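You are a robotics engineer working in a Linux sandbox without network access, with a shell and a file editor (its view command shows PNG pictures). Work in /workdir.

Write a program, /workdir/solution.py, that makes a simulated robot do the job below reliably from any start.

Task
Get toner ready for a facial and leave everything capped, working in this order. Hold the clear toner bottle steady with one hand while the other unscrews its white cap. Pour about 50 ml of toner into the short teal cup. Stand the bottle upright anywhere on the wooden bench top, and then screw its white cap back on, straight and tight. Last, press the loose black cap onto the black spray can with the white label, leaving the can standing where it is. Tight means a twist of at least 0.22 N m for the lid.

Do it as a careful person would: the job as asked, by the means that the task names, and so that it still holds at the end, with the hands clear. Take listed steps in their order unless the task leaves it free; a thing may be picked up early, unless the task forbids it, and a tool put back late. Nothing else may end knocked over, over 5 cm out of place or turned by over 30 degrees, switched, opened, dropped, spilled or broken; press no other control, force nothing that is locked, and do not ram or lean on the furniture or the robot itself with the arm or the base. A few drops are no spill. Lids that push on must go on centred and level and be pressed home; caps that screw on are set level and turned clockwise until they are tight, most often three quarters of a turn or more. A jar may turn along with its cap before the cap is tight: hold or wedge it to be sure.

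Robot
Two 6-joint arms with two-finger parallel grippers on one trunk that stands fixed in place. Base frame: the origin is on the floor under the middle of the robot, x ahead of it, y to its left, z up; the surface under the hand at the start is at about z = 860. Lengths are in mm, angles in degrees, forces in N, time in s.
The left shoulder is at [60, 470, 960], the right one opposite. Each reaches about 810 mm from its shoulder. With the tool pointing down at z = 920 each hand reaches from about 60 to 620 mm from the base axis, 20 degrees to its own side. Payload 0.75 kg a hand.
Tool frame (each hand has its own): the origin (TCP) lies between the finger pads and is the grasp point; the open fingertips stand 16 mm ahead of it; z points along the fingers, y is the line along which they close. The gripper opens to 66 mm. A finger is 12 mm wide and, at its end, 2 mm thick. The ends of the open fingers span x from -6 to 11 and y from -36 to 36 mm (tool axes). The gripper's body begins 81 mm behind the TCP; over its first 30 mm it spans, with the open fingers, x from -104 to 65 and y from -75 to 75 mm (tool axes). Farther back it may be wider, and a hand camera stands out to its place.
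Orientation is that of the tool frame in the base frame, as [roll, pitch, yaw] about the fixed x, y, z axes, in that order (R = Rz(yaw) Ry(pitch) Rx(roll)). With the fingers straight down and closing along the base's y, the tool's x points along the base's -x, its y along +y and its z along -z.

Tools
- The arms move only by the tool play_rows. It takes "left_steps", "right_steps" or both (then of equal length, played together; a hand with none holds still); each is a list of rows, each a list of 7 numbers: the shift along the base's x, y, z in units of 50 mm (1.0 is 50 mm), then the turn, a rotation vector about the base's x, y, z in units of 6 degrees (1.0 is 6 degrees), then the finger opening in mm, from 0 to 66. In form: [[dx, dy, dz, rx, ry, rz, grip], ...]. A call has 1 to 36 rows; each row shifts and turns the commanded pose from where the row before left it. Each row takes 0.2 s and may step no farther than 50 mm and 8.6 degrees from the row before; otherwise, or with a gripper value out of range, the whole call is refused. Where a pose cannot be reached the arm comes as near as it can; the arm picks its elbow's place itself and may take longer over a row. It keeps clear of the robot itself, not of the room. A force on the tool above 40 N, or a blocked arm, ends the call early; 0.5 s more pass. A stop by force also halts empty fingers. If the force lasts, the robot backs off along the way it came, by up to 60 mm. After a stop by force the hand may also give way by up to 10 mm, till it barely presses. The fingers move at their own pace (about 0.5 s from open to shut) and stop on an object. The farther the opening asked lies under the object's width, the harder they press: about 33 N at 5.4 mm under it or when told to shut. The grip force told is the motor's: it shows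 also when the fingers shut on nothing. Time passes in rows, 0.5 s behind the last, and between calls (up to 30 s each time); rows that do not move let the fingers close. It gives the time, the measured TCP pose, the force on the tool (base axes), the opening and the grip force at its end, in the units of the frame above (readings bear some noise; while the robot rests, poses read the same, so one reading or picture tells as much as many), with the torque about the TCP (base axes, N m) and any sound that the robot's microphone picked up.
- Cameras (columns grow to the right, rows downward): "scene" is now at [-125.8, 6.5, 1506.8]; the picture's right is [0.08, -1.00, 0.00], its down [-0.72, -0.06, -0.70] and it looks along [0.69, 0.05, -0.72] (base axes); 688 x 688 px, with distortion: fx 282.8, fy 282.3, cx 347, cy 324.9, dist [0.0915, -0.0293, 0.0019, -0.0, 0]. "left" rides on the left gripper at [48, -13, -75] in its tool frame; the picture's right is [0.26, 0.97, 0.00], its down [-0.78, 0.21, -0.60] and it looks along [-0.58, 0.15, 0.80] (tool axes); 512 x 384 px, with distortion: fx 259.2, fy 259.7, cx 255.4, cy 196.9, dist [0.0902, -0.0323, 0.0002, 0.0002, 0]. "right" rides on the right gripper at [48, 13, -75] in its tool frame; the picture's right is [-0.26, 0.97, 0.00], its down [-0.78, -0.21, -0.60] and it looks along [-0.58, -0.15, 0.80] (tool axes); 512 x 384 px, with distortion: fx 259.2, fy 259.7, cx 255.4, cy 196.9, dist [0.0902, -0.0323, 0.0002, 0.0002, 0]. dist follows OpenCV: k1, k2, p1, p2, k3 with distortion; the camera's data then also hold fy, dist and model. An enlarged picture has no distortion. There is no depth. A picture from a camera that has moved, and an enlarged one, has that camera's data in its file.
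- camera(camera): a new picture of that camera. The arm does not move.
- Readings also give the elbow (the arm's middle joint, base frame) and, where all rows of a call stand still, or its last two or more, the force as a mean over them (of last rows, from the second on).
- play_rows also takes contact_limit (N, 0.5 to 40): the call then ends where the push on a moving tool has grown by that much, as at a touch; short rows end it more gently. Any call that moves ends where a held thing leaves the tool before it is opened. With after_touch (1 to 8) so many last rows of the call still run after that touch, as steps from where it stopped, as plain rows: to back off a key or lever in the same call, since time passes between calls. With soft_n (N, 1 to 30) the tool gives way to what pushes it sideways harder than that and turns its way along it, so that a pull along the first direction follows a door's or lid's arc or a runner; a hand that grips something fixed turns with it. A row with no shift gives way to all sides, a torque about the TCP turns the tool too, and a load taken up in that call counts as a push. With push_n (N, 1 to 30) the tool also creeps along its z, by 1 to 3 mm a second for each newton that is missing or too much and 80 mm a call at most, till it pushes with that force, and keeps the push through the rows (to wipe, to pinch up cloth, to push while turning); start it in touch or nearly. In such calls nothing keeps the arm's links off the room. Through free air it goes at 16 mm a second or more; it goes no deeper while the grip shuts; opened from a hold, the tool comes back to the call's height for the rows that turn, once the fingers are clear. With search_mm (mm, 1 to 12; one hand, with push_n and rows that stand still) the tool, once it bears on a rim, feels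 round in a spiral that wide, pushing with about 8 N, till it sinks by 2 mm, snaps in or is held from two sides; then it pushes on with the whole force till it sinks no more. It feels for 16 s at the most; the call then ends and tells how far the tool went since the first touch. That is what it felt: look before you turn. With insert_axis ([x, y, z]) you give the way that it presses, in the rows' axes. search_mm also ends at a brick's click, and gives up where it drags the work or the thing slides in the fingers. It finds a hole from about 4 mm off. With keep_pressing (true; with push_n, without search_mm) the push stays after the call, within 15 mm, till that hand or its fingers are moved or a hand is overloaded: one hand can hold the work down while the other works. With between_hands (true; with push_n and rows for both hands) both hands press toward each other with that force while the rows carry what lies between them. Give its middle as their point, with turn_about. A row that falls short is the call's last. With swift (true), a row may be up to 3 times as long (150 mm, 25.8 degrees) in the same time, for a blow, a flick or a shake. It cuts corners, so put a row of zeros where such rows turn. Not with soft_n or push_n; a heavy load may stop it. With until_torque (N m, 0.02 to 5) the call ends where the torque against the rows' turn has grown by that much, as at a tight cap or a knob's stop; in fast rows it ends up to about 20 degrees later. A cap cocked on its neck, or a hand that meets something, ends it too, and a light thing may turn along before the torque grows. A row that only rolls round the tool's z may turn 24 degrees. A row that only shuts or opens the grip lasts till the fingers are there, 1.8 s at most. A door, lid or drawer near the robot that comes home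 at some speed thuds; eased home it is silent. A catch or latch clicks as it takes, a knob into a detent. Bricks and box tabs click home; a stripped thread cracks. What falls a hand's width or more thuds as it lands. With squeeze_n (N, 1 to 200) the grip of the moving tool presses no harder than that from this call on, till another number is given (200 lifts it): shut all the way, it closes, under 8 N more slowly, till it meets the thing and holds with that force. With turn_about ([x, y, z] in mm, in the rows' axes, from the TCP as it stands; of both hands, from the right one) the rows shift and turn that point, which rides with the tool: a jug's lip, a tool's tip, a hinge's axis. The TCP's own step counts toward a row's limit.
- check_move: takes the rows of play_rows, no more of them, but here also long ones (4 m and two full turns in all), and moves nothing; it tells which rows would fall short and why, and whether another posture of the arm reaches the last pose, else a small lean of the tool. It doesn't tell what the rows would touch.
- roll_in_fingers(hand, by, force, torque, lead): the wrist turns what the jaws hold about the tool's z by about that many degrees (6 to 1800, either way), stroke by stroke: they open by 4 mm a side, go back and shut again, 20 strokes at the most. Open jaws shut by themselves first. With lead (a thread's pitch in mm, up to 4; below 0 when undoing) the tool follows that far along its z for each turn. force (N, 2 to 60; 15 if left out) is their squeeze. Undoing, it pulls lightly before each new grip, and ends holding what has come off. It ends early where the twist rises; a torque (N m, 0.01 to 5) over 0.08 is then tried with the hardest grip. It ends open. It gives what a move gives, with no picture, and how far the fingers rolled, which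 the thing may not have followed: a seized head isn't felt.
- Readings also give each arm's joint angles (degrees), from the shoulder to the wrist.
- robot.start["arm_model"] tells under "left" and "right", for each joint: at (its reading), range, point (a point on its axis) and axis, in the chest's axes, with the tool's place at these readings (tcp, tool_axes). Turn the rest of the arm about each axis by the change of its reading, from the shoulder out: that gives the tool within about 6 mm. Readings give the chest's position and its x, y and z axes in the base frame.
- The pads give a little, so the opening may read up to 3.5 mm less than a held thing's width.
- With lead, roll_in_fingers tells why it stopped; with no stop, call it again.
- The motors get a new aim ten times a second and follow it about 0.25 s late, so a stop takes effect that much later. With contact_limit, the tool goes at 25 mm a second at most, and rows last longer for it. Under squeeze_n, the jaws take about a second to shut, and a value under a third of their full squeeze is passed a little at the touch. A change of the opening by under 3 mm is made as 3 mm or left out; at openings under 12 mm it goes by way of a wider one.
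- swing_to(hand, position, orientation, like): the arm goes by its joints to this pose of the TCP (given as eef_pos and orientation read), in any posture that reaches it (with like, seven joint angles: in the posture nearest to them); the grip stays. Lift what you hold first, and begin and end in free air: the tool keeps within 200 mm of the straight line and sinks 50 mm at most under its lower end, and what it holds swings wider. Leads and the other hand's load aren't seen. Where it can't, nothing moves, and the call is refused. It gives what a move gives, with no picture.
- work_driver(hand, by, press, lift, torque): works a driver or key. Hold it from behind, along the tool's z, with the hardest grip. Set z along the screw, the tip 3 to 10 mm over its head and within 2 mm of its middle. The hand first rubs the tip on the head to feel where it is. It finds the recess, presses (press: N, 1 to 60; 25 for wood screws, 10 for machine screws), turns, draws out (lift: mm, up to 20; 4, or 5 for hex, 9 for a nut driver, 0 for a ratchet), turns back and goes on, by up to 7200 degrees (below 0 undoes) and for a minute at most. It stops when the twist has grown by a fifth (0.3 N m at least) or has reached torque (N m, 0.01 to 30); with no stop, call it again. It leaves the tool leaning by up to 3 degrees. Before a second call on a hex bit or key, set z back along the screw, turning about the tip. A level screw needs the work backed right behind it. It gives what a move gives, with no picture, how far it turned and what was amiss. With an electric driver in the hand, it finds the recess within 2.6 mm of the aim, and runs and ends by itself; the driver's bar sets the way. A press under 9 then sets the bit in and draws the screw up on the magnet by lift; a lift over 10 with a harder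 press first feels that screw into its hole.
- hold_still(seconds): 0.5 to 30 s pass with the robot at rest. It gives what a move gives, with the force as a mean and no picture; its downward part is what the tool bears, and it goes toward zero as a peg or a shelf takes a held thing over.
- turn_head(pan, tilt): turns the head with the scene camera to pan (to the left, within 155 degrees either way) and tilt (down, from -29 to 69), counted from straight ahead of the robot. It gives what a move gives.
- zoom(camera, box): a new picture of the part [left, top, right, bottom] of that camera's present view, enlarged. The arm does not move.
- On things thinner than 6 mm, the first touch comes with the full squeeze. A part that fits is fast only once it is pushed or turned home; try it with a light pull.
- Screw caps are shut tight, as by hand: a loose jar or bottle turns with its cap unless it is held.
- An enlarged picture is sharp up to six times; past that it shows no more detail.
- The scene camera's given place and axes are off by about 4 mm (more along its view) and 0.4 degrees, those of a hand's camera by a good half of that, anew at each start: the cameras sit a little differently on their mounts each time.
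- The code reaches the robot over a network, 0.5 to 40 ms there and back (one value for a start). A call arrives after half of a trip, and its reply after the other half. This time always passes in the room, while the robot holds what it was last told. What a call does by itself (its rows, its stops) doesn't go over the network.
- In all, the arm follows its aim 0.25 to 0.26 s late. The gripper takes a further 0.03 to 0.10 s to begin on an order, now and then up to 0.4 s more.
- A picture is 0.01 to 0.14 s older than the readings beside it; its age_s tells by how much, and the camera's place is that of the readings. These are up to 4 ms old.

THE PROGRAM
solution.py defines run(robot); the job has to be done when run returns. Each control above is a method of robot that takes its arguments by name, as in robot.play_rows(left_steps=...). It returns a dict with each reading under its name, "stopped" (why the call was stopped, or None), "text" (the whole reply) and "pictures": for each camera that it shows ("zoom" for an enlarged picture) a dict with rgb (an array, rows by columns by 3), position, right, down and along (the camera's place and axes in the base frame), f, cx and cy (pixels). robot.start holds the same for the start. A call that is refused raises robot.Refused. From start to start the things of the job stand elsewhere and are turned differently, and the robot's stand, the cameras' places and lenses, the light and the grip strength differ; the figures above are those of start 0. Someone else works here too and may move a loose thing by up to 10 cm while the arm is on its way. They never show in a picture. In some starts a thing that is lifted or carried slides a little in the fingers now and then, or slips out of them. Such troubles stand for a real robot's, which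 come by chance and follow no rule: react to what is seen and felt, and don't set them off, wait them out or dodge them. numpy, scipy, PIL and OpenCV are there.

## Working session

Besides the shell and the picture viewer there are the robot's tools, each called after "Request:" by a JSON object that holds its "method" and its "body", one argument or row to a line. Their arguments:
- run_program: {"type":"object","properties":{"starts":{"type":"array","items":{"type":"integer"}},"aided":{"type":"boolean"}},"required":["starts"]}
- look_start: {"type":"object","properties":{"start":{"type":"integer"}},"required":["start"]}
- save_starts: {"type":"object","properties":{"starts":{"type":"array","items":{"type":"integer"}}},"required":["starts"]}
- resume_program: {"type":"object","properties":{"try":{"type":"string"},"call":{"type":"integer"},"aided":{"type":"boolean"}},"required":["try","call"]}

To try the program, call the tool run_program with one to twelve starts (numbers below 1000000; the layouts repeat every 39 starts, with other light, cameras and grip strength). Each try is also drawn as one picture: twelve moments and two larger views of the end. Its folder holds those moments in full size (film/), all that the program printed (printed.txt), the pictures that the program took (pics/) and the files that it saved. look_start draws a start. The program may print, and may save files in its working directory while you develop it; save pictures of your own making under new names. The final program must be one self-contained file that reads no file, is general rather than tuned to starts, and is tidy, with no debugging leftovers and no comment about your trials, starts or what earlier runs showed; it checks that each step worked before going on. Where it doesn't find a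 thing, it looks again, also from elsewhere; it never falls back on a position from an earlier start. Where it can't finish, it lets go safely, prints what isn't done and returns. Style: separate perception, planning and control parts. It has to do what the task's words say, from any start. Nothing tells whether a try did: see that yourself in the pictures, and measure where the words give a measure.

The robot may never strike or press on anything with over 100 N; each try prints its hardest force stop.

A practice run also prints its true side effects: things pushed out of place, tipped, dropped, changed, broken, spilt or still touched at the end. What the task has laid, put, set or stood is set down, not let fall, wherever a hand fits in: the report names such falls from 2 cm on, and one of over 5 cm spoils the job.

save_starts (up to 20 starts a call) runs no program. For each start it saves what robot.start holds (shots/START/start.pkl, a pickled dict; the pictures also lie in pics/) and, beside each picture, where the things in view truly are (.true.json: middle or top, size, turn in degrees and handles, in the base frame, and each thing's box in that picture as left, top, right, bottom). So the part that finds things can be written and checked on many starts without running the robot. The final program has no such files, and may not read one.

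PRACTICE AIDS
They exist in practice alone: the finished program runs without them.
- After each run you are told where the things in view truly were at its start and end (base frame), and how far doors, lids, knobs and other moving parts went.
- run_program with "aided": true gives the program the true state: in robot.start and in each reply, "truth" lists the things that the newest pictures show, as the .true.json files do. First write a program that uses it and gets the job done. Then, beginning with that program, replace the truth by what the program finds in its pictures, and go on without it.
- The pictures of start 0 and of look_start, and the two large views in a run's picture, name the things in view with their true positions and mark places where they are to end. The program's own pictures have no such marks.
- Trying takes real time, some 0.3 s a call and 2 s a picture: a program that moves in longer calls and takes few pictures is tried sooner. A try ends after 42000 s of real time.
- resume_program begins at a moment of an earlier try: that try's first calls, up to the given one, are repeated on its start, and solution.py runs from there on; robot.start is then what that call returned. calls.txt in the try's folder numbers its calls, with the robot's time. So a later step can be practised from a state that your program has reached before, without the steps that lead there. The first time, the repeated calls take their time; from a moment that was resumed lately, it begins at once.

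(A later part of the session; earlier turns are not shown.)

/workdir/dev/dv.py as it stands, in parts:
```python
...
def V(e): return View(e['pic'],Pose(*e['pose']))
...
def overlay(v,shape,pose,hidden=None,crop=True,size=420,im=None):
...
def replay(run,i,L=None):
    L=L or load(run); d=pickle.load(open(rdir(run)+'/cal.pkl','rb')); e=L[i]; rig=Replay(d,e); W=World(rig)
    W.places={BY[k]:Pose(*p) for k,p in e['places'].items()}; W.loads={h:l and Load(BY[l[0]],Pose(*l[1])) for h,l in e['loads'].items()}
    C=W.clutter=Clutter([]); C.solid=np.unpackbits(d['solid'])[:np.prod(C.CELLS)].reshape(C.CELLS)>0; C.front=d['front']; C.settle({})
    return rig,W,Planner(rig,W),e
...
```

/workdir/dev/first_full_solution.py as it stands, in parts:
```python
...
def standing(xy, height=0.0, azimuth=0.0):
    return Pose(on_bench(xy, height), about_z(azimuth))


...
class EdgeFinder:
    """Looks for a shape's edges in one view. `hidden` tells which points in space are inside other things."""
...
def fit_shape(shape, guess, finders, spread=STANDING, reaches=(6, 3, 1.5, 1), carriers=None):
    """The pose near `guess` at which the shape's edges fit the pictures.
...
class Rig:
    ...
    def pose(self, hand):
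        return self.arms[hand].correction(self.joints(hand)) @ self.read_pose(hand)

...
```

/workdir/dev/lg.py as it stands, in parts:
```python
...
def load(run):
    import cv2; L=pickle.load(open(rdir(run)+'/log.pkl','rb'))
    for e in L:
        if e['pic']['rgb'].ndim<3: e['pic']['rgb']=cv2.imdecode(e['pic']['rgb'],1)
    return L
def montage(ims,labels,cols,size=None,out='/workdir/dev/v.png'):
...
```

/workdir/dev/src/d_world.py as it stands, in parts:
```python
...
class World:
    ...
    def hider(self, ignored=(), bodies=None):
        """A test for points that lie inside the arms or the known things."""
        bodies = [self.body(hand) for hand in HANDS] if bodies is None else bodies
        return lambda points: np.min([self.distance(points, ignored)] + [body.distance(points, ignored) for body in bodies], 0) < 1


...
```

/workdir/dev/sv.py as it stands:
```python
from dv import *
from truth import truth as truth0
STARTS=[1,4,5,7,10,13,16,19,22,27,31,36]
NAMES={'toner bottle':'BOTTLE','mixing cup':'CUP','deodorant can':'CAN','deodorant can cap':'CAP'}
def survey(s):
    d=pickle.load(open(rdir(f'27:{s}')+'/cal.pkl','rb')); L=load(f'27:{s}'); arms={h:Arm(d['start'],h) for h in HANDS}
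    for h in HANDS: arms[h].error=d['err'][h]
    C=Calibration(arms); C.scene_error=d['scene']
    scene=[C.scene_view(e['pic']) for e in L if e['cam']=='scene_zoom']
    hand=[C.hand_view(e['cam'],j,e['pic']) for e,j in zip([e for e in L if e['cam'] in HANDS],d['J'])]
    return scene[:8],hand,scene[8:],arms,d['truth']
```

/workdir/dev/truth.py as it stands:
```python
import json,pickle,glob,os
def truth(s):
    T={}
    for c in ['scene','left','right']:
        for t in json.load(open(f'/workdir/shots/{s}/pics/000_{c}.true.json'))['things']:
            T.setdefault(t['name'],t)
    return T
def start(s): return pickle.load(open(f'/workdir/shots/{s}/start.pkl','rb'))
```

```bash
cd /workdir/dev; ls; cat dv.py lv.py sm.py lg.py
```

```text
aimlib.py
cam.py
dv.py
e0.py
e1.py
e10.py
e11.py
e12.py
e13.py
e14.py
e15.py
e16.py
e17.py
e18.py
e19.py
e2.py
e20.py
e21.py
e3.py
e4.py
e5.py
e6.py
e7.py
e8.py
e9.py
finglib.py
first_full_solution.py
hull.npy
lg.py
lib0.py
lv.py
m0.png
m12.png
m24.png
m36.png
mk.sh
mont.py
pourlib.py
reg.py
sm.py
src
src_old1
st_cal0.pkl
st_can0.pkl
st_half0.pkl
st_held0.pkl
st_off0.pkl
st_oncap0.pkl
st_over0.pkl
st_tilt0.pkl
sv.py
t1.py
t10.py
t11.py
t12.py
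t13.py
t14.py
t15.py
t16.py
t17.py
t18.py
t19.py
t2.py
t20.py
t21.py
t22.py
t23.py
t24.py
t25.py
t26.py
t27.py
t28.py
t3.py
t4.py
t5.py
t6.py
t7.py
t8.py
t9.py
ties0.pkl
truth.py
v.png
v1.png
import glob
exec(''.join(open(f).read() for f in sorted(glob.glob('/workdir/dev/src/[a-e]_*.py'))))
from lg import *
np.set_printoptions(suppress=True,linewidth=200,precision=2)
def V(e): return View(e['pic'],Pose(*e['pose']))
def rect(v,base,axis=UP,half=45,lo=-15,hi=165,s=4):
    """picture resampled on the plane through the axis that faces the camera"""
    side=unit(np.cross(base-v.pose.p,axis)); b,a=np.meshgrid(np.arange(hi,lo,-1/s),np.arange(-half,half,1/s),indexing='ij')
    im,ok=v.sample(base+a[...,None]*side+b[...,None]*axis); im[~ok]=0
    n=np.cross(side,axis)
    def to(P):
        d=P-v.pose.p; t=((base-v.pose.p)@n)/(d@n); H=v.pose.p+d*t[...,None]-base
        return np.stack([(H@side+half)*s,(hi-H@axis)*s],-1)
    return im,to
def rings(im,to,pose,prof,col=(255,0,0),step=6):
    a=np.radians(np.arange(0,360,step))
    for r,z in prof:
        for u,w in to(pose.apply(np.c_[r*np.cos(a),r*np.sin(a),0*a+z])):
            if 0<=u<im.shape[1]-1 and 0<=w<im.shape[0]-1: im[int(round(w)),int(round(u))]=col
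def overlay(v,shape,pose,hidden=None,crop=True,size=420,im=None):
    r=EdgeFinder(v,hidden).search(shape,pose,1.5); src=v.rgb
    if r is None: return cv2.resize(src,(size,size))
    uv=v.project(pose.apply(r[0])); c=(uv.min(0)+uv.max(0))/2; h=np.ptp(uv,axis=0).max()*.6; s=size/2/h
    M=np.array([[s,0,size/2-s*c[0]],[0,s,size/2-s*c[1]]]); im=cv2.warpAffine(src,M,(size,size),flags=cv2.INTER_CUBIC)
    for p,f,w in zip(uv,r[2],r[3]):
        if w>.3: cv2.circle(im,tuple(np.round(M@[*f,1]).astype(int).tolist()),1,(0,255,0),-1)
        cv2.circle(im,tuple(np.round(M@[*p,1]).astype(int).tolist()),1,(255,0,0),-1)
    return im
exec(open('/workdir/dev/src/f_rig.py').read())
BY={s.name:s for s in (BOTTLE,OPEN_BOTTLE,LID,CUP,CAN,CAP,CAPPED_CAN)}
class Replay(Rig):
    """rig frozen at log entry e"""
    def __init__(s,d,e):
        st=d['start']; Rig.__init__(s,type('R',(),{'start':st})); s.e=e; s.calibration.scene_error=d['scene']
        for h in HANDS: s.arms[h].error=d['err'][h]
    def joints(s,h): return s.e['q'][h] if hasattr(s,'e') else Rig.joints(s,h)
    def read_pose(s,h): return s.arms[h].correction(s.joints(h)).inverse()@Pose(*s.e['tool'][h]) if hasattr(s,'e') else Rig.read_pose(s,h)
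    def width(s,h): return s.e['w'][h]
def replay(run,i,L=None):
    L=L or load(run); d=pickle.load(open(rdir(run)+'/cal.pkl','rb')); e=L[i]; rig=Replay(d,e); W=World(rig)
    W.places={BY[k]:Pose(*p) for k,p in e['places'].items()}; W.loads={h:l and Load(BY[l[0]],Pose(*l[1])) for h,l in e['loads'].items()}
    C=W.clutter=Clutter([]); C.solid=np.unpackbits(d['solid'])[:np.prod(C.CELLS)].reshape(C.CELLS)>0; C.front=d['front']; C.settle({})
    return rig,W,Planner(rig,W),e
def clutter_pic(W):
    H=(W.clutter.solid*np.arange(1,21)).max(2)[::-1,::-1]; return cv2.resize(cv2.applyColorMap((H*12).astype(np.uint8),cv2.COLORMAP_TURBO)[...,::-1],None,fx=5,fy=5,interpolation=0)
"""python3 lv.py RUN:START FROMCALL TOCALL [regex to drop] -> compact trace"""
import sys,re
from lg import rdir
n=0; out=[]; drop=re.compile(sys.argv[4] if len(sys.argv)>4 else '^$')
for l in open(rdir(sys.argv[1])+'/dbg.txt'):
    l=l.strip(); m=re.match(r'\[(\d+) L',l) or re.match(r'! (\d+)',l)
    if m: n=int(m[1])
    if not int(sys.argv[2])<=n<=int(sys.argv[3]) or re.search(r"None \['stops so far[^,]*, [^,]*N'\]$",l) or drop.search(l): continue
    l=re.sub(r'look\(([^,]*),.*?\) ->',r'look(\1) ->',l); l=re.sub(r'pour az.*?\]\)','..)',l); l=re.sub(r' +',' ',l).replace('[ ','[').replace('. ',' ')
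    m=re.search(r'(twist|measure)\(.*-> (\S+) \S+ (\S+)',l)
    if m: out[-1]+=f' {m[2]}@{m[3]}'
    elif l.startswith('level'): out[-1]+=' c'+l.split()[-1]
    else: out.append(l[:150])
print('\n'.join(out[:70]))
"""short summary of a batch: python3 sm.py RUN"""
import sys,glob,re,numpy as np
for d in sorted(glob.glob(f'/workdir/runs/{int(sys.argv[1]):03d}_*'),key=lambda d:int(d.split('start')[1])):
    T=re.sub(r'.*None ..stops so far[^,]*, [^,]*N.\]\n','',open(d+'/dbg.txt').read()); Ls=[l.strip() for l in T.split('\n')]
    m=[(float(x[0]),float(x[1])) for x in re.findall(r'measure\(.*-> ([\d.]+) t[\d.]+ tilt([\d.]+)',T)]
    tw=re.findall(r'twist\(right\) -> (\S+)',T); lh=re.findall(r'lid_height\(\) -> (\d+)',T)
    on=[t for v,t in m if v>0]; tr={x['name']:x for x in [eval(l) for l in Ls if l.startswith("{'name")]}
    def rel(a,b):
        try: return '%s%s t%s'%((np.array(tr[a]['centre'])-tr[b]['centre'])[:2].astype(int).tolist(),tr[a]['foot_top_z'][0]-860,tr[a]['tilt'])
        except KeyError: return '?'
    print(d.split('start')[1],'ml',m and m[-1][0],'tilt',on and (round(on[0]),round(max(on))),'seat',*lh,'tw',*tw[-3:],'strokes',len(re.findall('lid_comes_off',T)),'finds',len(re.findall(r'\] find\(',T)),'snap',T.count('snap'),'lid',rel('lid','toner bottle'),'cap',rel('deodorant can cap','deodorant can'),[l for l in Ls if l.startswith('end')][0].split('[')[0])
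    prev=None
    for l in Ls:
        if l.startswith('EXC'):
            k=l.split(' ',2)[2]
            if k!=prev and 'Stopped' not in k: print('      ',l[:140])
            prev=k
        elif l.startswith('!') and 'snap' not in l: print('      ',re.sub(r'stopped in |;.*|.the readings.*','',l)[:110])
        elif not l.startswith('EXC'): prev=None
import sys,pickle,glob
from PIL import Image, ImageDraw
def rdir(run):
    a=str(run).split(':'); return sorted(glob.glob(f'/workdir/runs/{int(a[0]):03d}_'+(f'start{a[1]}' if len(a)>1 else '*')))[0]
def load(run):
    import cv2; L=pickle.load(open(rdir(run)+'/log.pkl','rb'))
    for e in L:
        if e['pic']['rgb'].ndim<3: e['pic']['rgb']=cv2.imdecode(e['pic']['rgb'],1)
    return L
def montage(ims,labels,cols,size=None,out='/workdir/dev/v.png'):
    ims=[Image.fromarray(i).convert('RGB') for i in ims]
    if size: ims=[im.resize((size,int(im.height*size/im.width)),Image.LANCZOS) for im in ims]
    w=max(i.width for i in ims); rows=[ims[k:k+cols] for k in range(0,len(ims),cols)]
    W=Image.new('RGB',(w*min(cols,len(ims)),sum(max(i.height for i in r) for r in rows))); y=0;k=0
    for r in rows:
        for j,im in enumerate(r):
            ImageDraw.Draw(im).text((3,3),str(labels[k]),fill=(255,0,0)); W.paste(im,(j*w,y)); k+=1
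        y+=max(i.height for i in r)
    W.save(out)
if __name__=='__main__':
    L=load(sys.argv[1])
    if len(sys.argv)==2:
        print(' '.join(f"{i}:{e['cam']}:{e['tag']}" for i,e in enumerate(L)))
    else:
        idx=[int(x) for x in sys.argv[4:]]
        montage([L[i]['pic']['rgb'] for i in idx],[f"{i} {L[i]['tag']}" for i in idx],int(sys.argv[2]),int(sys.argv[3]) or None)
```

```bash
cd /workdir; ls; ls tries 2>/dev/null | tail -20; cat dev/t26.py
```

```text
dev
pics
runs
shots
solution.py
start0
from sv import *
from truth import start
import time,sys
exec(open('src/f_rig.py').read())
class Fake(Rig):
    def __init__(s,st):
        s.robot=type('R',(),{'start':st}); s.arms={h:Arm(st,h) for h in HANDS}; s.calibration=Calibration(s.arms); s.lenses=dict(st['pictures'])
        s.q={h:np.array([-28,-29,100,0,109,-28.]) for h in HANDS}; s.w=dict.fromkeys(HANDS,66.)
    def joints(s,h): return s.q[h]
    def read_pose(s,h): return s.arms[h].read_pose(s.q[h])
    def width(s,h): return s.w[h]
class Cl:
    def __init__(s,dx,dy):
        s.front=232+dx; s.c=[(596+dx,123+dy,60,140),(610+dx,-20+dy,42,110),(590+dx,190+dy,25,100),(692+dx,-56+dy,55,80),(690+dx,350+dy,60,45)]+[(650+dx,169+32*k+dy,10,55) for k in range(4)]
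    def distance(s,p): return np.min([box_distance(np.stack([np.hypot(p[...,0]-x,p[...,1]-y)-r,p[...,2]-860-h],-1)) for x,y,r,h in s.c],0)
def layout(s):
    T=truth0(s); ref={'measuring jug':(596,123),'deodorant can cap':(380,-200),'rinsing beaker':(610,-20),'battery tester':(690,350),'care bench top':(660,70),'cleaning sponge':(545,-730)}
    n=[k for k in ref if k in T][0]; c=T[n].get('centre') or T[n].get('top'); d=np.array(c[:2])-ref[n]
    P={globals()[k]:standing(T[n]['centre']) for n,k in NAMES.items() if n in T}; P.setdefault(CAP,standing(d+(380,-200))); return P,d
def sim(s,shift=None):
    P,d=layout(s); rig=Fake(start(s)); W=World(rig); W.places=P; W.clutter=Cl(*d); pl=Planner(rig,W); out=[]; park=rig.q['left'].copy()
    if shift: shift(W)
    def go(h,q): way=pl.route(h,q); rig.q[h]=q; return int(rig.arms[h].true_pose(way[1]).p[2]-860)
    def to(h,p): rig.q[h]=rig.arms[h].solve(p,rig.q[h])
    def take(h,S,a):
        go(h,a.joints); to(h,a.tool); W.loads[h]=Load(S,a.tool.inverse()@standing(W.places.pop(S).p,0,a.tool.azimuth)); rig.w[h]=GRASPS[S].width
    def lift(h,d=30): to(h,rig.pose(h).shifted(d*UP))
    def put(h,a): go(h,a.joints); to(h,a.tool); S=W.loads[h].shape; W.places[S]=standing(W.held_pose(h).p); W.loads[h]=None; rig.w[h]=GRASPS[S].opening; return W.places[S].p[:2].round()
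    def back(h,d): to(h,backed(rig.pose(h),d))
    def desc(h,a,p): return '%d/%d'%(np.degrees(np.arcsin(-a.tool.axis[2])).round(),(a.tool.azimuth-pl.radial(h,p)+180)%360-180)
    st='take'
    try:
        a=pl.take('left',BOTTLE,(10,20,30,40)); out.append('B'+desc('left',a,a.tool.p)); take('left',BOTTLE,a); lift('left')
        st='spot'; a=pl.work_spot(); w=put('left',a); out.append(f'W{w}'+desc('left',a,a.tool.p))
        back('left',80); st='hold'; take('left',BOTTLE,Approach(*pl.taking('left',BOTTLE,W.places[BOTTLE],a.tool.azimuth,10,-1)[2]))
        st='turn'; a=pl.turning(w,W.body('left'))[2]; go('right',a.joints); to('right',a.tool); out.append('q6=%d'%rig.q['right'][5]); rig.q['right'][5]=-75
        W.loads['left']=Load(OPEN_BOTTLE,W.loads['left'].grip); W.loads['right']=nominal_load(LID,90); rig.w['right']=28; lift('right',45)
        st='aside'; out.append('L%s'%put('right',pl.put_aside('right'))); back('right',45); rig.w['right']=66
        st='pour'; lift('left'); p=pl.pour(); out.append('P%d/%d h%d'%((p.azimuth-pl.radial('left',p.cup.p)),p.side,p.heights[3])); go('left',p.joints[0])
        st='watch'; q=pl.watch(p); go('right',q); e=rig.lens('right').pose.p-p.cup.p-45*UP; out.append('E%d/%d'%(90-angle_between(e,UP),np.linalg.norm(e))); go('right',park)
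        st='spot2'; a=pl.work_spot(); w=put('left',a); out.append(f'W{w}'); back('left',80); take('left',OPEN_BOTTLE,pl.taking('left',OPEN_BOTTLE,W.places[OPEN_BOTTLE],a.tool.azimuth,10,-1)[2])
        st='lid'; take('right',LID,pl.take('right',LID,(90,))); lift('right'); a=pl.lid_azimuth(w); go('right',a.joints); out.append('q6=%d'%a.joints[5])
        W.loads=dict.fromkeys(HANDS); W.places[BOTTLE]=standing(w); rig.w=dict.fromkeys(HANDS,66.); back('left',80); go('right',park); go('left',park)
        st='cap'; h,a=pl.take_cap(); out.append(h+desc(h,a,a.tool.p)); take(h,CAP,a); lift(h); st='can'; a=pl.cap_over_can(h); go(h,a.joints); out.append(desc(h,a,a.tool.p))
    except (Trouble,TypeError,AttributeError) as e: out.append(f'FAIL {st} {e}'[:70]); out.append({k.name[-6:]:v.p[:2].round().tolist() for k,v in W.places.items()})
    return out
if __name__=='__main__':
    for s in map(int,sys.argv[1:]):
        t=time.time(); print(s,*sim(s),'t%.0f'%(time.time()-t),flush=True)
```

```bash
cd /workdir/dev; python3 sm.py 30 | cut -c1-170 | head -90; ls ../runs/030_start4; tail -5 ../runs/030_start4/printed.txt | cut -c1-300
```

```text
1 ml 50.68 tilt (87, 92) seat 139 139 129 129 tw 0.25 0.38 0.37 strokes 1 finds 2 snap 1 lid [0, 0]124.0 t0 cap [0, 0]90.0 t0 end 495 543.3 
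       EXC close Trouble('the right hand has missed the white cap')
2 ml 50.42 tilt (82, 88) seat 131 126 tw 0.34 0.42 0.46 strokes 1 finds 12 snap 2 lid [0, 0]124.0 t0 cap [43, -166]0.0 t0 end 942 1238.6 
       EXC find Trouble('the black cap is not to be found')
       EXC take Trouble('the left arm cannot follow its path')
       ! 411 play_rows row 8 (left hand): the held thing left the tool
       ! 574 play_rows row 2 (right hand): the force on the tool passed its limit at 40 N 
       ! 602 play_rows row 2 (right hand): the force on the tool passed its limit at 40 N 
       EXC cap_can Trouble('the black cap does not snap onto the can')
       EXC cap_can Trouble('the black cap does not snap onto the can')
       EXC find Trouble('the black cap is not to be found')
       EXC find Trouble('the black cap is not to be found')
3 ml 64.61 tilt (68, 97) seat 137 137 132 129 tw 0.28 0.35 0.43 strokes 1 finds 2 snap 1 lid [0, 0]124.0 t0 cap [0, 0]90.0 t0 end 502 551.7 
       ! 150 play_rows row 5 (left hand): the held thing left the tool
       EXC run_toner Trouble("the toner's level is lost from view")
4 ml 50.15 tilt (82, 87) seat tw strokes 1 finds 0 snap 0 lid [-196, -663]0.0 t0 cap [16, -162]0.0 t0 end 273 314.9 
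       ! 252 play_rows row 2 (right hand): the force on the tool passed its limit at 40 N 
       ! 253 play_rows row 3 (right hand): the force on the tool passed its limit at 40 N 
       ! 254 play_rows row 3 (right hand): the force on the tool passed its limit at 40 N 
       ! 255 play_rows row 3 (right hand): the force on the tool passed its limit at 40 N 
5 ml 53.85 tilt (83, 88) seat 138 138 132 126 tw 0.30 0.37 0.41 strokes 1 finds 3 snap 1 lid [0, 0]124.0 t0 cap [0, 0]90.0 t0 end 478 549.1 
       ! 141 play_rows row 5 (left hand): the held thing left the tool
       ! 298 play_rows row 2 (right hand): the force on the tool passed its limit at 40 N 
       ! 299 play_rows row 4 (right hand): the force on the tool passed its limit at 40 N 
6 ml 49.63 tilt (93, 93) seat 137 137 137 137 138 138 136 136 133 127 tw 0.33 0.38 0.40 strokes 1 finds 1 snap 2 lid [0, 0]124.0 t0 cap [0, 0]90.0 t0 end 655 719.9 
       ! 466 play_rows row 3 (right hand): the force on the tool passed its limit at 40 N 
       ! 494 play_rows row 3 (right hand): the force on the tool passed its limit at 40 N 
       EXC cap_can Trouble('there is no room to get at the spray can')
       ! 552 play_rows row 3 (right hand): the force on the tool passed its limit at 40 N 
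       ! 582 play_rows row 4 (right hand): the force on the tool passed its limit at 40 N 
       ! 605 play_rows row 3 (right hand): the force on the tool passed its limit at 40 N 
       EXC cap_can Trouble('the black cap does not snap onto the can')
7 ml 50.94 tilt (85, 89) seat 140 140 138 138 131 128 tw 0.32 0.39 0.42 strokes 1 finds 14 snap 1 lid [0, 0]124.0 t0 cap [-118, -195]0.0 t0 end 739 706.6 
       ! 457 play_rows row 2 (right hand): the force on the tool passed its limit at 40 N 
       ! 486 play_rows row 2 (right hand): the force on the tool passed its limit at 40 N 
       EXC cap_can Trouble('the black cap does not snap onto the can')
       EXC take Trouble('things keep moving')
       EXC take Trouble('things keep moving')
       EXC take Trouble('things keep moving')
8 ml 50.42 tilt (85, 90) seat 138 138 131 127 tw 0.32 0.39 0.40 strokes 1 finds 0 snap 1 lid [0, 0]124.0 t0 cap [0, 0]90.0 t0 end 436 506.4 
9 ml 54.65 tilt (90, 90) seat 141 141 140 140 140 140 138 138 131 128 tw 0.30 0.37 0.40 strokes 1 finds 0 snap 0 lid [0, 0]124.0 t0 cap [69, 19]0.0 t0 end 451 469.7 
       EXC take Trouble('there is no room to get at the black cap')
       EXC take Trouble('there is no room to get at the black cap')
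       EXC take Trouble('there is no room to get at the black cap')
       EXC take Trouble('there is no room to get at the black cap')
10 ml 51.47 tilt (85, 90) seat 133 126 tw 0.31 0.35 0.42 strokes 1 finds 0 snap 1 lid [0, 0]124.0 t0 cap [0, 0]90.0 t0 end 394 451.6 
11 ml 53.59 tilt (89, 94) seat 140 140 129 129 tw 0.26 0.35 0.36 strokes 1 finds 1 snap 1 lid [0, 0]124.0 t0 cap [0, 0]90.0 t0 end 463 492.6 
12 ml [] tilt [] seat tw strokes 0 finds 0 snap 0 lid [0, 0]123.0 t0 cap [-52, -211]0.0 t0 end 69 97.6 
       EXC steadying KeyError(<<run_path>.Shape object at 0x7f67811f9160>)
cal.pkl
calls.txt
dbg.txt
film
film.png
log.pkl
pics
printed.txt
solution.py
pour: the right arm stopped: stopped in row 2 (right hand): the force on the tool passed its limit at 40 N (the readings are from after the stop); the commanded pose is now the measured one
pour: the right arm stopped: stopped in row 3 (right hand): the force on the tool passed its limit at 40 N (the readings are from after the stop); the commanded pose is now the measured one
pour: the right arm stopped: stopped in row 3 (right hand): the force on the tool passed its limit at 40 N (the readings are from after the stop); the commanded pose is now the measured one
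pour: the right arm stopped: stopped in row 3 (right hand): the force on the tool passed its limit at 40 N (the readings are from after the stop); the commanded pose is now the measured one
Not done: pouring the toner; screwing the white cap back on; pressing the black cap onto the can.
```

```bash
cd /workdir/dev; for s in 2 4 5 6 7 11; do echo "== $s"; grep -o "stops so far[^']*" ../runs/030_start$s/dbg.txt | sort | uniq -c | cut -c1-160 | tail -4; done; grep -n "^ *! 252" ../runs/030_start4/dbg.txt | cut -c1-500; sed -n '250,256p' ../runs/030_start4/calls.txt | cut -c1-300
```

```text
== 2
     21 stops so far: 1, the hardest at 40 N
    206 stops so far: 2, the hardest at 40 N
== 4
      1 stops so far: 1, the hardest at 40 N
      1 stops so far: 2, the hardest at 40 N
      1 stops so far: 3, the hardest at 40 N
     14 stops so far: 4, the hardest at 40 N
== 5
      1 stops so far: 1, the hardest at 40 N
    125 stops so far: 2, the hardest at 40 N
== 6
     40 stops so far: 2, the hardest at 40 N
     24 stops so far: 3, the hardest at 40 N
     17 stops so far: 4, the hardest at 40 N
     33 stops so far: 5, the hardest at 40 N
== 7
     22 stops so far: 1, the hardest at 40 N
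     85 stops so far: 2, the hardest at 40 N
== 11
      7 stops so far: 1, the hardest at 40 N
152:  ! 252 play_rows stopped in row 2 (right hand): the force on the tool passed its limit at 40 N (the readings are from after the stop); the commanded pose is now the measured one ['stops so far: 1, the hardest at 40 N', 'stopped in row 2 (right hand): the force on the tool passed its limit at 40 N (the readings are from after the stop); the commanded pose is now the measured o
250 278.2 s zoom
251 278.4 s zoom
252 279.7 s play_rows
253 280.8 s play_rows
254 281.9 s play_rows
255 283.0 s play_rows
256 285.0 s play_rows
```

```bash
cd /workdir/dev; python3 lv.py 30:6 425 660 'doubtful|look\(|stops so' | cut -c1-170
```

```text
[425 L148 t443] cap_can()
[427 L150 t443] take(black cap,.)
L152 take_cap() -> right q[23 28 89 53 70 -108.] [434.2 -97.7 34 ] az-255
L154 close(right,black cap) -> None right [435.2 -97.5 32.1] F[5.9 2.4 0.3] w42.2 ff32.6
[440 L154 t460] lift(right)
L155 check_grip(right,(scene)) -> True grip[26.3 -0 19.9] tilt1.5 mid[435.6 -99.3 52.3] true[430 -101 54.]
L157 cap_over_can(right) -> right q[52 51 26 -5 55 1.] [508 84.4 124.5] az51
L160 check_grip(right,(scene,right)) -> True grip[25.7 0.7 19.1] tilt1.9 mid[508.6 82.9 183.8] true[501 82 183.]
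L160 press_cap(right,[507.7 83.1 123.5]) -> False right [507.6 83.2 118.4] F[4.7 6.3 2.4] w41.8 ff31.8
[466 L160 t493] lift(right,42.50)
L161 check_grip(right,(scene)) -> True grip[25.9 0.2 14.4] tilt1.6 mid[507 82 168.2] true[503 81 169.]
L163 cap_over_can(right) -> right q[52 49 32 -5 49 1.] [510 86.5 120.8] az51
L166 check_grip(right,(scene,right)) -> True grip[24.2 0.3 16.7] tilt1.2 mid[508.4 85.3 171.2] true[502 82 171.]
L166 press_cap(right,[508 83.9 120.9]) -> False right [507.8 84.8 109 ] F[13.6 17.8 2.9] w40.3 ff27.1
[494 L166 t520] lift(right,42.50)
L167 check_grip(right,(scene)) -> True grip[19.8 -0 12.2] tilt9.1 mid[505.2 82.2 177.7] true[498 78 182.]
L169 cap_over_can(right) -> None
EXC cap_can Trouble('there is no room to get at the spray can')
[498 L169 t522] let_go()
[498 L169 t522] set_down(right,.)
L170 put_aside(right) -> right q[54 11 119 -69 42 103.] [410.2 -200 22.6] az-2
L171 check_grip(right,(scene)) -> False grip[19.8 -0 12.2] tilt0.3 mid[405.2 -199.5 55.9] true[398 -200 60.]
[504 L171 t535] release(right)
[511 L173 t545] cap_can()
[513 L175 t545] take(black cap,.)
L177 take_cap() -> right q[63 -1 134 -82 42 114.] [400.1 -199.1 34 ] az9
L179 close(right,black cap) -> None right [398.8 -199 35.8] F[3 5.8 -2.1] w42.2 ff33.5
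[527 L179 t562] lift(right)
L179 check_grip(right,(scene)) -> False grip[28.2 -0 22.2] tilt0.3 mid[397.8 -199.3 53 ] true[394 -200 53.]
L181 cap_over_can(right) -> right q[52 47 33 -4 50 1.] [507.7 83 127.3] az51
L184 check_grip(right,(scene,right)) -> True grip[26.3 0.2 24.3] tilt1.9 mid[508.6 85.9 167.5] true[503 82 168.]
L184 press_cap(right,[505.8 80.2 127.2]) -> False right [506.1 80.9 125.1] F[8.1 11.9 3.4] w42.1 ff32.8
[552 L184 t593] lift(right,42.50)
L185 check_grip(right,(scene)) -> True grip[28.2 -0.1 21.4] tilt1.4 mid[507 82.1 163 ] true[503 81 164.]
L187 cap_over_can(right) -> right q[52 47 34 -4 49 1.] [507.9 83.2 126.9] az51
L190 check_grip(right,(scene,right)) -> True grip[27 0.4 24.3] tilt1.0 mid[509.5 86.2 176.9] true[504 82 177.]
L190 press_cap(right,[505.5 80.1 127.7]) -> False right [506.2 80.7 124.9] F[9.5 12.3 3.6] w42.1 ff33.3
[582 L190 t623] lift(right,42.50)
L191 check_grip(right,(scene)) -> True grip[28.3 -0 20.9] tilt1.7 mid[506.4 82.3 173.2] true[502 81 174.]
L193 cap_over_can(right) -> right q[52 45 37 -4 46 1.] [507.3 83 126.7] az51
L196 check_grip(right,(scene,right)) -> True grip[27.1 0.4 23.3] tilt1.5 mid[509.2 84.9 172.1] true[503 82 172.]
L196 press_cap(right,[505.6 80.4 127.1]) -> False right [506 80.9 124.7] F[8 10.2 3.5] w42.1 ff32.6
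[605 L196 t645] lift(right,42.50)
L197 check_grip(right,(scene)) -> True grip[28.3 0.1 20.4] tilt1.8 mid[507.7 82.8 177 ] true[504 82 178.]
EXC cap_can Trouble('the black cap does not snap onto the can')
[607 L197 t647] let_go()
[607 L197 t647] set_down(right,.)
L198 put_aside(right) -> right q[31 -0 138 100 28 -125.] [365.2 -200.2 34.9] az62
L200 check_grip(right,(scene)) -> True grip[28.1 -0.1 22 ] tilt0.6 mid[365.7 -197.9 55.4] true[361 -199 55.]
[614 L200 t662] release(right)
[621 L202 t672] cap_can()
[623 L204 t672] take(black cap,.)
L206 take_cap() -> right q[62 -10 144 -91 32 114.] [366.5 -199 34 ] az21
L208 close(right,black cap) -> None right [366.3 -199.3 32.6] F[-2.7 -4.8 -0.3] w42.2 ff32.8
[633 L208 t685] lift(right)
L209 check_grip(right,(scene)) -> True grip[26.4 0.1 21.5] tilt1.1 mid[365.5 -198 51 ] true[359 -198 53.]
L211 cap_over_can(right) -> right q[52 45 38 -4 47 1.] [503.6 80.9 125.5] az51
L214 check_grip(right,(scene,right)) -> True grip[24.7 0.6 21 ] tilt1.7 mid[503.4 82.4 169.3] true[497 79 169.]
L214 press_cap(right,[503.1 79.8 123.9]) -> True right [504.4 79.6 122 ] F[-4 -4.2 -3.6] w42.2 ff33.0
[650 L214 t709] let_go()
[650 L214 t709] release(right)
end 655 719.9 [0.4, 0.3, 0.2, 0.2, 0.3, 0.2, 0.3, 0.3, 0.3, 3.4, 1.0, 0.4, 0.6, 0.6, 0.4, 0.5, 0.4, 0.5]
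{'name': 'toner bottle', 'centre': [358.0, -64.0, 929.0], 'yaw': -54.0, 'tilt': 0, 'foot_top_z': [860.0, 998.0]}
{'name': 'lid', 'centre': [358.0, -64.0, 993.0], 'yaw': 137.0, 'tilt': 0, 'foot_top_z': [984.0, 1002.0]}
{'name': 'mixing cup', 'centre': [607.0, 411.0, 895.0], 'yaw': -22.0, 'tilt': 0, 'foot_top_z': [860.0, 930.0]}
{'name': 'deodorant can', 'centre': [500.0, 78.0, 921.0], 'yaw': 72.0, 'tilt': 0, 'foot_top_z': [860.0, 982.0]}
{'name': 'deodorant can cap', 'centre': [500.0, 78.0, 975.0], 'yaw': -110.0, 'tilt': 0, 'foot_top_z': [950.0, 999.0]}
```

```bash
cd /workdir/dev; python3 lv.py 30:1 45 140 'stops so' | cut -c1-170
```

```text
[70 L30 t101] uncap()
[70 L30 t101] steady_bottle()
L30 steadying(toner bottle) -> None
[70 L30 t101] take(toner bottle,.)
L32 look(toner bottle) -> [342.5 40.5 0 ] true[343 37 69.]
L32 take(left,toner bottle,(10,20,30,40)) -> left q[56 1 141 3 -34 -3.] [342.5 40.5 66 ] az-57
L34 look(toner bottle) -> [342.5 40.5 0 ] true[343 37 69.]
L34 close(left,toner bottle) -> None left [343.7 40.8 67.5] F[0 -1.9 -1.6] w47.2 ff32.9
[86 L34 t126] lift(left)
L35 check_grip(left,(scene)) -> True grip[63 -0.3 22.5] tilt0.5 mid[342 40.6 95 ] true[343 37 95.]
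[88 L35 t127] set_down(left,.)
L36 work_spot() -> left q[67 26 101 57 -27 -46.] [357.6 -59.8 66.9] az-46
L38 check_grip(left,(scene)) -> True grip[63 -0.4 24 ] tilt0.2 mid[358 -60.4 96.1] true[357 -64 97.]
[93 L38 t137] release(left)
L40 look(toner bottle) -> [356.3 -59.4 0 ] true[356 -63 69.]
L40 steadying(toner bottle) -> left q[60 20 126 3 -47 -3.] [356.3 -59.4 66 ] az-61
[97 L40 t140] take(toner bottle,.)
L42 look(toner bottle) -> [356.3 -59.3 0 ] true[356 -63 69.]
L42 steadying(toner bottle) -> left q[60 20 126 3 -47 -3.] [356.3 -59.3 66 ] az-61
L44 look(toner bottle) -> [356.3 -59.3 0 ] true[356 -63 69.]
L44 close(left,toner bottle) -> None left [356.8 -58.2 63.7] F[4.5 -5.3 -3.7] w46.8 ff32.9
[112 L44 t154] unscrew()
L45 look(white cap) -> [358.1 -57.9 123 ] true[357 -62 133.]
L47 doubtful(None) -> (spray can)
[116 L47 t158] find(spray can)
L48 search(spray can,(.),([490.9 -71.2 860 ]),140) -> None
L56 search(spray can,.,.,130) -> [490.7 -71.1 0 ] cpu2
L57 look(spray can) -> [490.7 -71.2 0 ] true[491 -76 61.]
EXC close Trouble('the right hand has missed the white cap')
EXC unscrew Trouble('the right hand has missed the white cap')
EXC uncap Trouble('the right hand has missed the white cap')
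```

```bash
cd /workdir/dev; python3 lv.py 30:2 265 470 'stops so|twist|lid_height|close\(' | cut -c1-160
```

```text
[294 L124 t309] recap()
[294 L124 t309] steady_bottle()
[294 L124 t309] set_down(left,.)
L125 doubtful(None) -> (black cap)
[295 L125 t309] find(black cap)
L126 search(black cap,(.),([375.3 -146.6 860 ]),140) -> [376.9 -151.4 -0 ]
L127 look(black cap) -> None true[380 -150 24.]
L135 search(black cap,.,.,130) -> [376.8 -151.4 -0 ]
L136 look(black cap) -> None true[380 -150 24.]
[308 L136 t313] find_by_hand(black cap)
L137 search(black cap,(.),([398.1 -690.5 860 ]),200) -> None
L138 search(black cap,(.),([675.2 -549.7 860 ]),200) -> None
L139 search(black cap,(.),([450.8 -457.6 860 ]),200) -> None
L140 search(black cap,(.),([428.4 66.7 860 ]),200) -> None
L141 search(black cap,(.),([368.5 34.3 860 ]),200) -> None
L142 search(black cap,(.),([470.4 -129.5 860 ]),200) -> None
L144 search(black cap,(.),([563.5 -5.1 860 ]),200) -> None
L145 search(black cap,(.),([404.8 -38.6 860 ]),200) -> None
EXC find Trouble('the black cap is not to be found')
EXC set_down Trouble('the black cap is not to be found')
EXC steady_bottle Trouble('the black cap is not to be found')
EXC recap Trouble('the black cap is not to be found')
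[329 L145 t374] let_go()
[330 L145 t375] set_down(left,.)
L146 doubtful(None) -> (black cap)
[331 L146 t375] find(black cap)
L147 search(black cap,(.),([375.3 -146.6 860 ]),140) -> [377 -151.4 -0 ]
L148 look(black cap) -> [376.7 -151.4 -0 ] true[380 -150 24.]
L148 put_aside(left) -> left q[33 4 148 -1 -52 -3.] [409.6 240.3 71.6] az-33
L149 doubtful(None) -> (black cap)
[336 L149 t382] find(black cap)
L150 search(black cap,(.),([376.7 -151.4 860 ]),140) -> None
L158 search(black cap,.,.,130) -> [376.8 -151.3 -0 ]
L159 look(black cap) -> [376.7 -151.4 -0 ] true[380 -150 24.]
L160 check_grip(left,(scene)) -> True grip[67.4 0.9 9.1] tilt1.9 mid[473.9 431.3 200.3] true[473 436 201.]
[351 L160 t403] release(left)
L162 look(open bottle) -> [409.9 237.9 0 ] true[411 241 69.]
[358 L162 t413] recap()
[358 L162 t413] steady_bottle()
L162 steadying(open bottle) -> None
[358 L162 t413] take(open bottle,.)
L164 look(open bottle) -> [409.9 237.9 0 ] true[411 241 69.]
L164 take(left,open bottle,(10,20,30,40)) -> left q[33 -14 159 -1 -34 -3.] [409.9 237.9 66 ] az-34
L165 doubtful(open bottle) -> (black cap)
L166 look(open bottle) -> [409.9 237.9 0 ] true[411 241 69.]
[364 L166 t418] find(black cap)
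L167 search(black cap,(.),([376.7 -151.4 860 ]),140) -> None
L175 search(black cap,.,.,130) -> [376.8 -151.4 -0 ]
L176 look(black cap) -> None true[380 -150 24.]
[377 L176 t425] find_by_hand(black cap)
L177 search(black cap,(.),([395.6 696.4 860 ]),200) -> None
L178 search(black cap,(.),([674.2 553.6 860 ]),200) -> None
L179 search(black cap,(.),([450 463.7 860 ]),200) -> None
L180 search(black cap,(.),([427.7 -60.9 860 ]),200) -> None
L181 search(black cap,(.),([376.6 -34.9 860 ]),200) -> None
L182 search(black cap,(.),([466.4 135.9 860 ]),200) -> None
L184 search(black cap,(.),([559 9.6 860 ]),200) -> [377.3 -145.6 -0 ]
L185 look(black cap) -> [376.6 -151.4 -0 ] true[380 -150 24.]
EXC take Trouble('the left arm cannot follow its path')
EXC steady_bottle Trouble('the left arm cannot follow its path')
EXC recap Trouble('the left arm cannot follow its path')
[396 L185 t476] let_go()
[398 L185 t481] recap()
[398 L185 t481] steady_bottle()
L185 steadying(open bottle) -> None
[398 L185 t481] take(open bottle,.)
L187 look(open bottle) -> [409.9 237.9 0 ] true[411 241 69.]
L187 take(left,open bottle,(10,20,30,40)) -> left q[33 -14 159 -1 -34 -3.] [409.9 237.9 66 ] az-34
L189 look(open bottle) -> [409.9 237.9 0 ] true[411 241 69.]
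[406 L189 t491] lift(left)
```

```bash
cd /workdir/dev; cat > t29.py <<'E'
from dv import *
import sys
ims=[];lab=[]
for run,i,S,p in eval(sys.argv[1]):
    L=load(run); rig,W,pl,e=replay(run,i,L); v=V(e); hid=W.hider((S,))
    g=standing(p) if p else W.places[S]
    f=fit_shape(S,g,[EdgeFinder(v,hid)],reaches=(8,4,2,1))
    ims.append(overlay(v,S,f.pose,hid,size=330)); lab.append(f'{run} {i} s{f.support:.2f} sh{f.share:.2f}'); print(lab[-1],e['cam'],e['tag'],f.pose.p)
montage(ims,lab,4)
E
python3 t29.py "[('30:2',124,CAP,None),('30:2',126,CAP,None),('30:2',147,CAP,None),('30:1',46,CAN,None),('30:1',47,CAN,None),('30:12',1,BOTTLE,(324,124)),('30:12',2,BOTTLE,(324,124))]"; python3 lv.py 30:7 484 600 'stops so' | cut -c1-150 | head -40; python3 lv.py 30:12 0 100 | cut -c1-150
```

```text
30:2 124 s0.54 sh1.00 scene_zoom 295:steady_bottle/set_down/doubtful [ 377.91 -150.89  860.  ]
30:2 126 s0.60 sh1.00 scene_zoom 297:set_down/find/look [ 376.66 -151.4   860.  ]
30:2 147 s0.61 sh1.00 scene_zoom 333:set_down/find/look [ 376.66 -151.41  860.  ]
30:1 46 s0.83 sh0.53 scene_zoom 116:uncap/unscrew/doubtful [481.08 -69.4  860.  ]
30:1 47 s0.86 sh0.54 scene_zoom 117:uncap/unscrew/find [480.25 -69.5  860.  ]
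30:12 1 s1.00 sh0.45 scene_zoom 4:survey [323.55 132.38 860.  ]
30:12 2 s1.00 sh1.00 scene_zoom 5:survey [323.51 132.83 860.  ]
L176 press_cap(right,[512.2 14.2 126.9]) -> False right [511.7 14.2 124.7] F[-2 -2.2 -2.4] w42.0 ff30.0
[486 L176 t498] lift(right,42.50)
L177 check_grip(right,(scene)) -> True grip[27 -1.9 26 ] tilt1.9 mid[513.5 12.7 164.3] true[509 17 167.]
L179 look(spray can) -> [513.4 13.7 -0 ] true[513 18 61.]
L179 cap_over_can(right) -> right q[46 38 45 2 55 -4.] [513.7 16 129 ] az47
L181 look(spray can) -> [513.3 13.6 -0 ] true[513 18 61.]
L183 check_grip(right,(scene,right)) -> True grip[25.9 -1.8 31 ] tilt3.4 mid[515.7 15.2 175.2] true[510 18 176.]
L183 press_cap(right,[512.5 14.8 131.9]) -> False right [511.4 13 129.9] F[1.2 0.7 1.1] w42.0 ff30.5
[519 L183 t530] lift(right,42.50)
L184 check_grip(right,(scene)) -> True grip[29.5 -2.1 29.9] tilt3.1 mid[511.5 10.1 153.9] true[508 15 156.]
EXC cap_can Trouble('the black cap does not snap onto the can')
[521 L184 t532] let_go()
[521 L184 t532] set_down(right,.)
L185 put_aside(right) -> right q[26 9 114 54 44 -93.] [395.8 -177.8 41.9] az81
L187 check_grip(right,(scene)) -> True grip[29.6 -2.2 30.1] tilt3.1 mid[398.1 -183.2 54.6] true[396 -179 57.]
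[528 L187 t545] release(right)
L189 look(black cap) -> [395.3 -179.5 -0 ] true[395 -177 24.]
[535 L189 t555] cap_can()
L191 look(spray can) -> [513 13.6 -0 ] true[513 18 61.]
[537 L191 t555] take(black cap,.)
L193 look(black cap) -> [395.4 -179.5 -0 ] true[395 -177 24.]
L193 take_cap() -> right q[56 -1 122 -42 40 71.] [395.4 -179.5 34 ] az11
L195 look(black cap) -> None true[395 -177 24.]
[542 L195 t560] find(black cap)
L196 search(black cap,(.),([395.4 -179.5 860 ]),140) -> None
L204 search(black cap,.,.,130) -> [395.5 -179.5 -0 ]
L205 look(black cap) -> [395.5 -179.5 -0 ] true[395 -177 24.]
L205 take_cap() -> right q[56 -1 122 -42 40 71.] [395.5 -179.5 34 ] az11
L207 look(black cap) -> None true[395 -177 24.]
[558 L207 t573] find(black cap)
L208 search(black cap,(.),([395.5 -179.5 860 ]),140) -> None
L216 search(black cap,.,.,130) -> [395.5 -179.5 -0 ]
L217 look(black cap) -> [395.4 -179.5 -0 ] true[395 -177 24.]
L217 take_cap() -> right q[56 -1 122 -42 40 71.] [395.4 -179.5 34 ] az11
L219 look(black cap) -> None true[395 -177 24.]
[574 L219 t585] find(black cap)
L220 search(black cap,(.),([395.4 -179.5 860 ]),140) -> None
L228 search(black cap,.,.,130) -> [395.5 -179.4 -0 ]
L229 look(black cap) -> [395.3 -179.5 -0 ] true[395 -177 24.]
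L229 take_cap() -> right q[56 -1 122 -42 40 71.] [395.3 -179.5 34 ] az11
[0 L0 t0] survey()
L26 search(toner bottle,.,.,130) -> None cpu3
L26 search(teal cup,.,.,130) -> [360 450.3 -0 ]
L27 look(teal cup) -> [359.9 450.3 -0 ] true[351 451 35.]
L27 search(spray can,.,.,130) -> [437.7 158.9 0 ] cpu3
L28 look(spray can) -> [437.6 158.9 0 ] true[432 161 61.]
L28 search(black cap,.,.,130) -> [385.3 -51.7 -0 ]
L29 look(black cap) -> [385.1 -51.7 -0 ] true[380 -50 24.]
[69 L29 t98] uncap()
[69 L29 t98] steady_bottle()
EXC steadying KeyError(<<run_path>.Shape object at 0x7f67811f9160>)
EXC steady_bottle KeyError(<<run_path>.Shape object at 0x7f67811f9160>)
EXC uncap KeyError(<<run_path>.Shape object at 0x7f67811f9160>)
Traceback (most recent call last):
File "solution.py", line 2020, in run
try: job.do()
~~~~~~^^
File "solution.py", line 1936, in do
if not self.attempt(step):
~~~~~~~~~~~~^^^^^^
File "solution.py", line 1926, in attempt
step()
~~~~^^
File "solution.py", line 1989, in g
try: r=f(self,*a,**k)
~^^^^^^^^^^^^^
File "solution.py", line 1756, in uncap
self.steady_bottle()
~~~~~~~~~~~~~~~~~~^^
File "solution.py", line 1989, in g
try: r=f(self,*a,**k)
~^^^^^^^^^^^^^
File "solution.py", line 1702, in steady_bottle
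if planner.steadying(shape):
~~~~~~~~~~~~~~~~~^^^^^^^
File "solution.py", line 1989, in g
try: r=f(self,*a,**k)
~^^^^^^^^^^^^^
File "solution.py", line 1172, in steadying
xy = self.world.places[shape].p
~~~~~~~~~~~~~~~~~^^^^^^^
KeyError: <<run_path>.Shape object at 0x7f67811f9160>
end 69 97.6 [0.2, 0.3, 0.1, 0.1, 0.2, 0.1, 0.3, 0.2, 0.2, 0.1, 0.1, 0.1, 0.2, 0.2, 0.2, 0.2, 0.2, 0.3]
{'name': 'toner bottle', 'centre': [324.0, 124.0, 929.0], 'yaw': -160.0, 'tilt': 0, 'foot_top_z': [860.0, 998.0]}
{'name': 'lid', 'centre': [324.0, 124.0, 992.0], 'yaw': -160.0, 'tilt': 0, 'foot_top_z': [983.0, 1001.0]}
{'name': 'mixing cup', 'centre': [351.0, 451.0, 895.0], 'yaw': 158.0, 'tilt': 0, 'foot_top_z': [860.0, 930.0]}
{'name': 'deodorant can', 'centre': [432.0, 161.0, 921.0], 'yaw': 161.0, 'tilt': 0, 'foot_top_z': [860.0, 982.0]}
{'name': 'deodorant can cap', 'centre': [380.0, -50.0, 884.0], 'yaw': -90.0, 'tilt': 0, 'foot_top_z': [860.0, 909.0]}
```

View /workdir/dev/v.png

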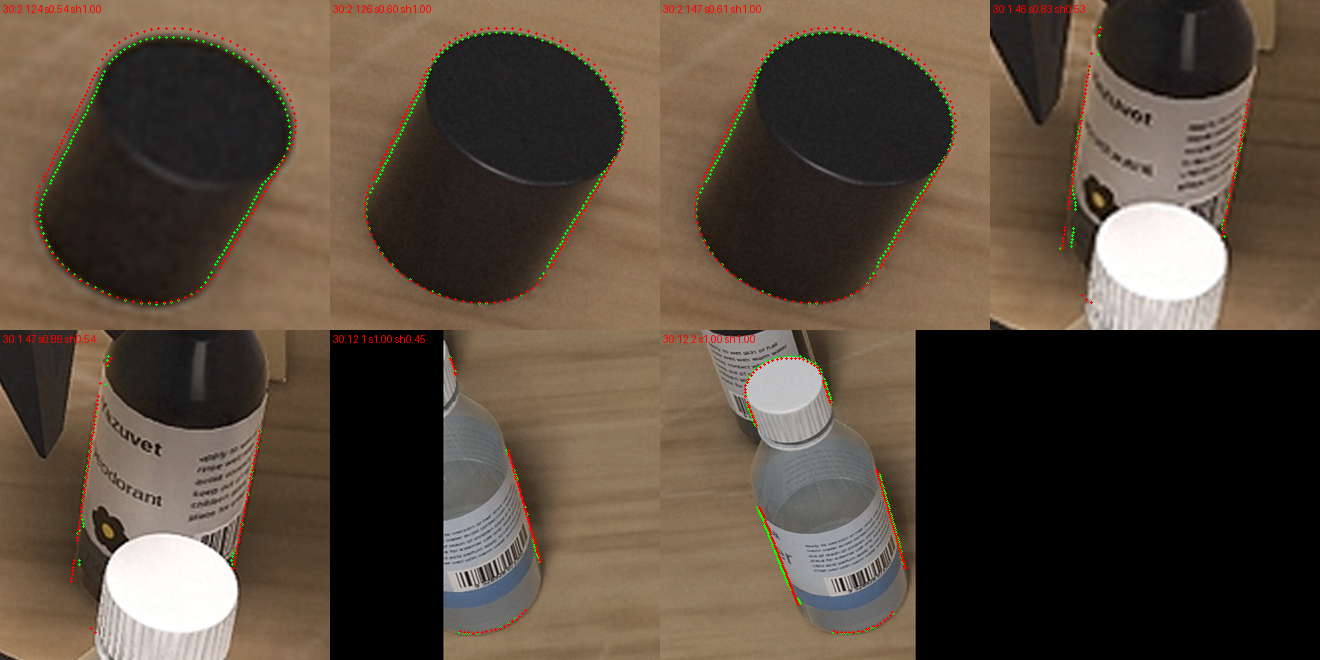

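```bash
cd /workdir/dev; cat sv.py; cat t25.py | head -40
```

```text
from dv import *
from truth import truth as truth0
STARTS=[1,4,5,7,10,13,16,19,22,27,31,36]
NAMES={'toner bottle':'BOTTLE','mixing cup':'CUP','deodorant can':'CAN','deodorant can cap':'CAP'}
def survey(s):
    d=pickle.load(open(rdir(f'27:{s}')+'/cal.pkl','rb')); L=load(f'27:{s}'); arms={h:Arm(d['start'],h) for h in HANDS}
    for h in HANDS: arms[h].error=d['err'][h]
    C=Calibration(arms); C.scene_error=d['scene']
    scene=[C.scene_view(e['pic']) for e in L if e['cam']=='scene_zoom']
    hand=[C.hand_view(e['cam'],j,e['pic']) for e,j in zip([e for e in L if e['cam'] in HANDS],d['J'])]
    return scene[:8],hand,scene[8:],arms,d['truth']
from sv import *
def cm(S,v,P):
    col=log_colour(v.rgb); col-=wood_colour(col); return colour_match(S,v,col,P,np.zeros((1,3)))[0]
for s in STARTS:
    m,hand,post,arms,T=survey(s); out=[]
    for n,k in NAMES.items():
        S=globals()[k]; c=np.array(T[n]['centre']); o=[]
        for v,y in zip(post,(-130,130,390)):
            f=search_shape(S,v,(450,y),200)
            if f: o.append('%.0f/%.2f/%.2f'%(np.linalg.norm((f.pose.p-c)[:2]),f.support,cm(S,v,f.pose)))
        o.append('h:')
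        for v in hand:
            if v.inside(v.project(np.array([c+[0,0,40],c-[0,0,40]])),30).all() and (c-v.pose.p)@v.pose.axis>0:
                f=search_shape(S,v,c+[30,-20,0],100); o.append('%.0f'%np.linalg.norm((f.pose.p-c)[:2]) if f else '-')
        out.append(k+' '+' '.join(o))
    print(s,' | '.join(out))
```

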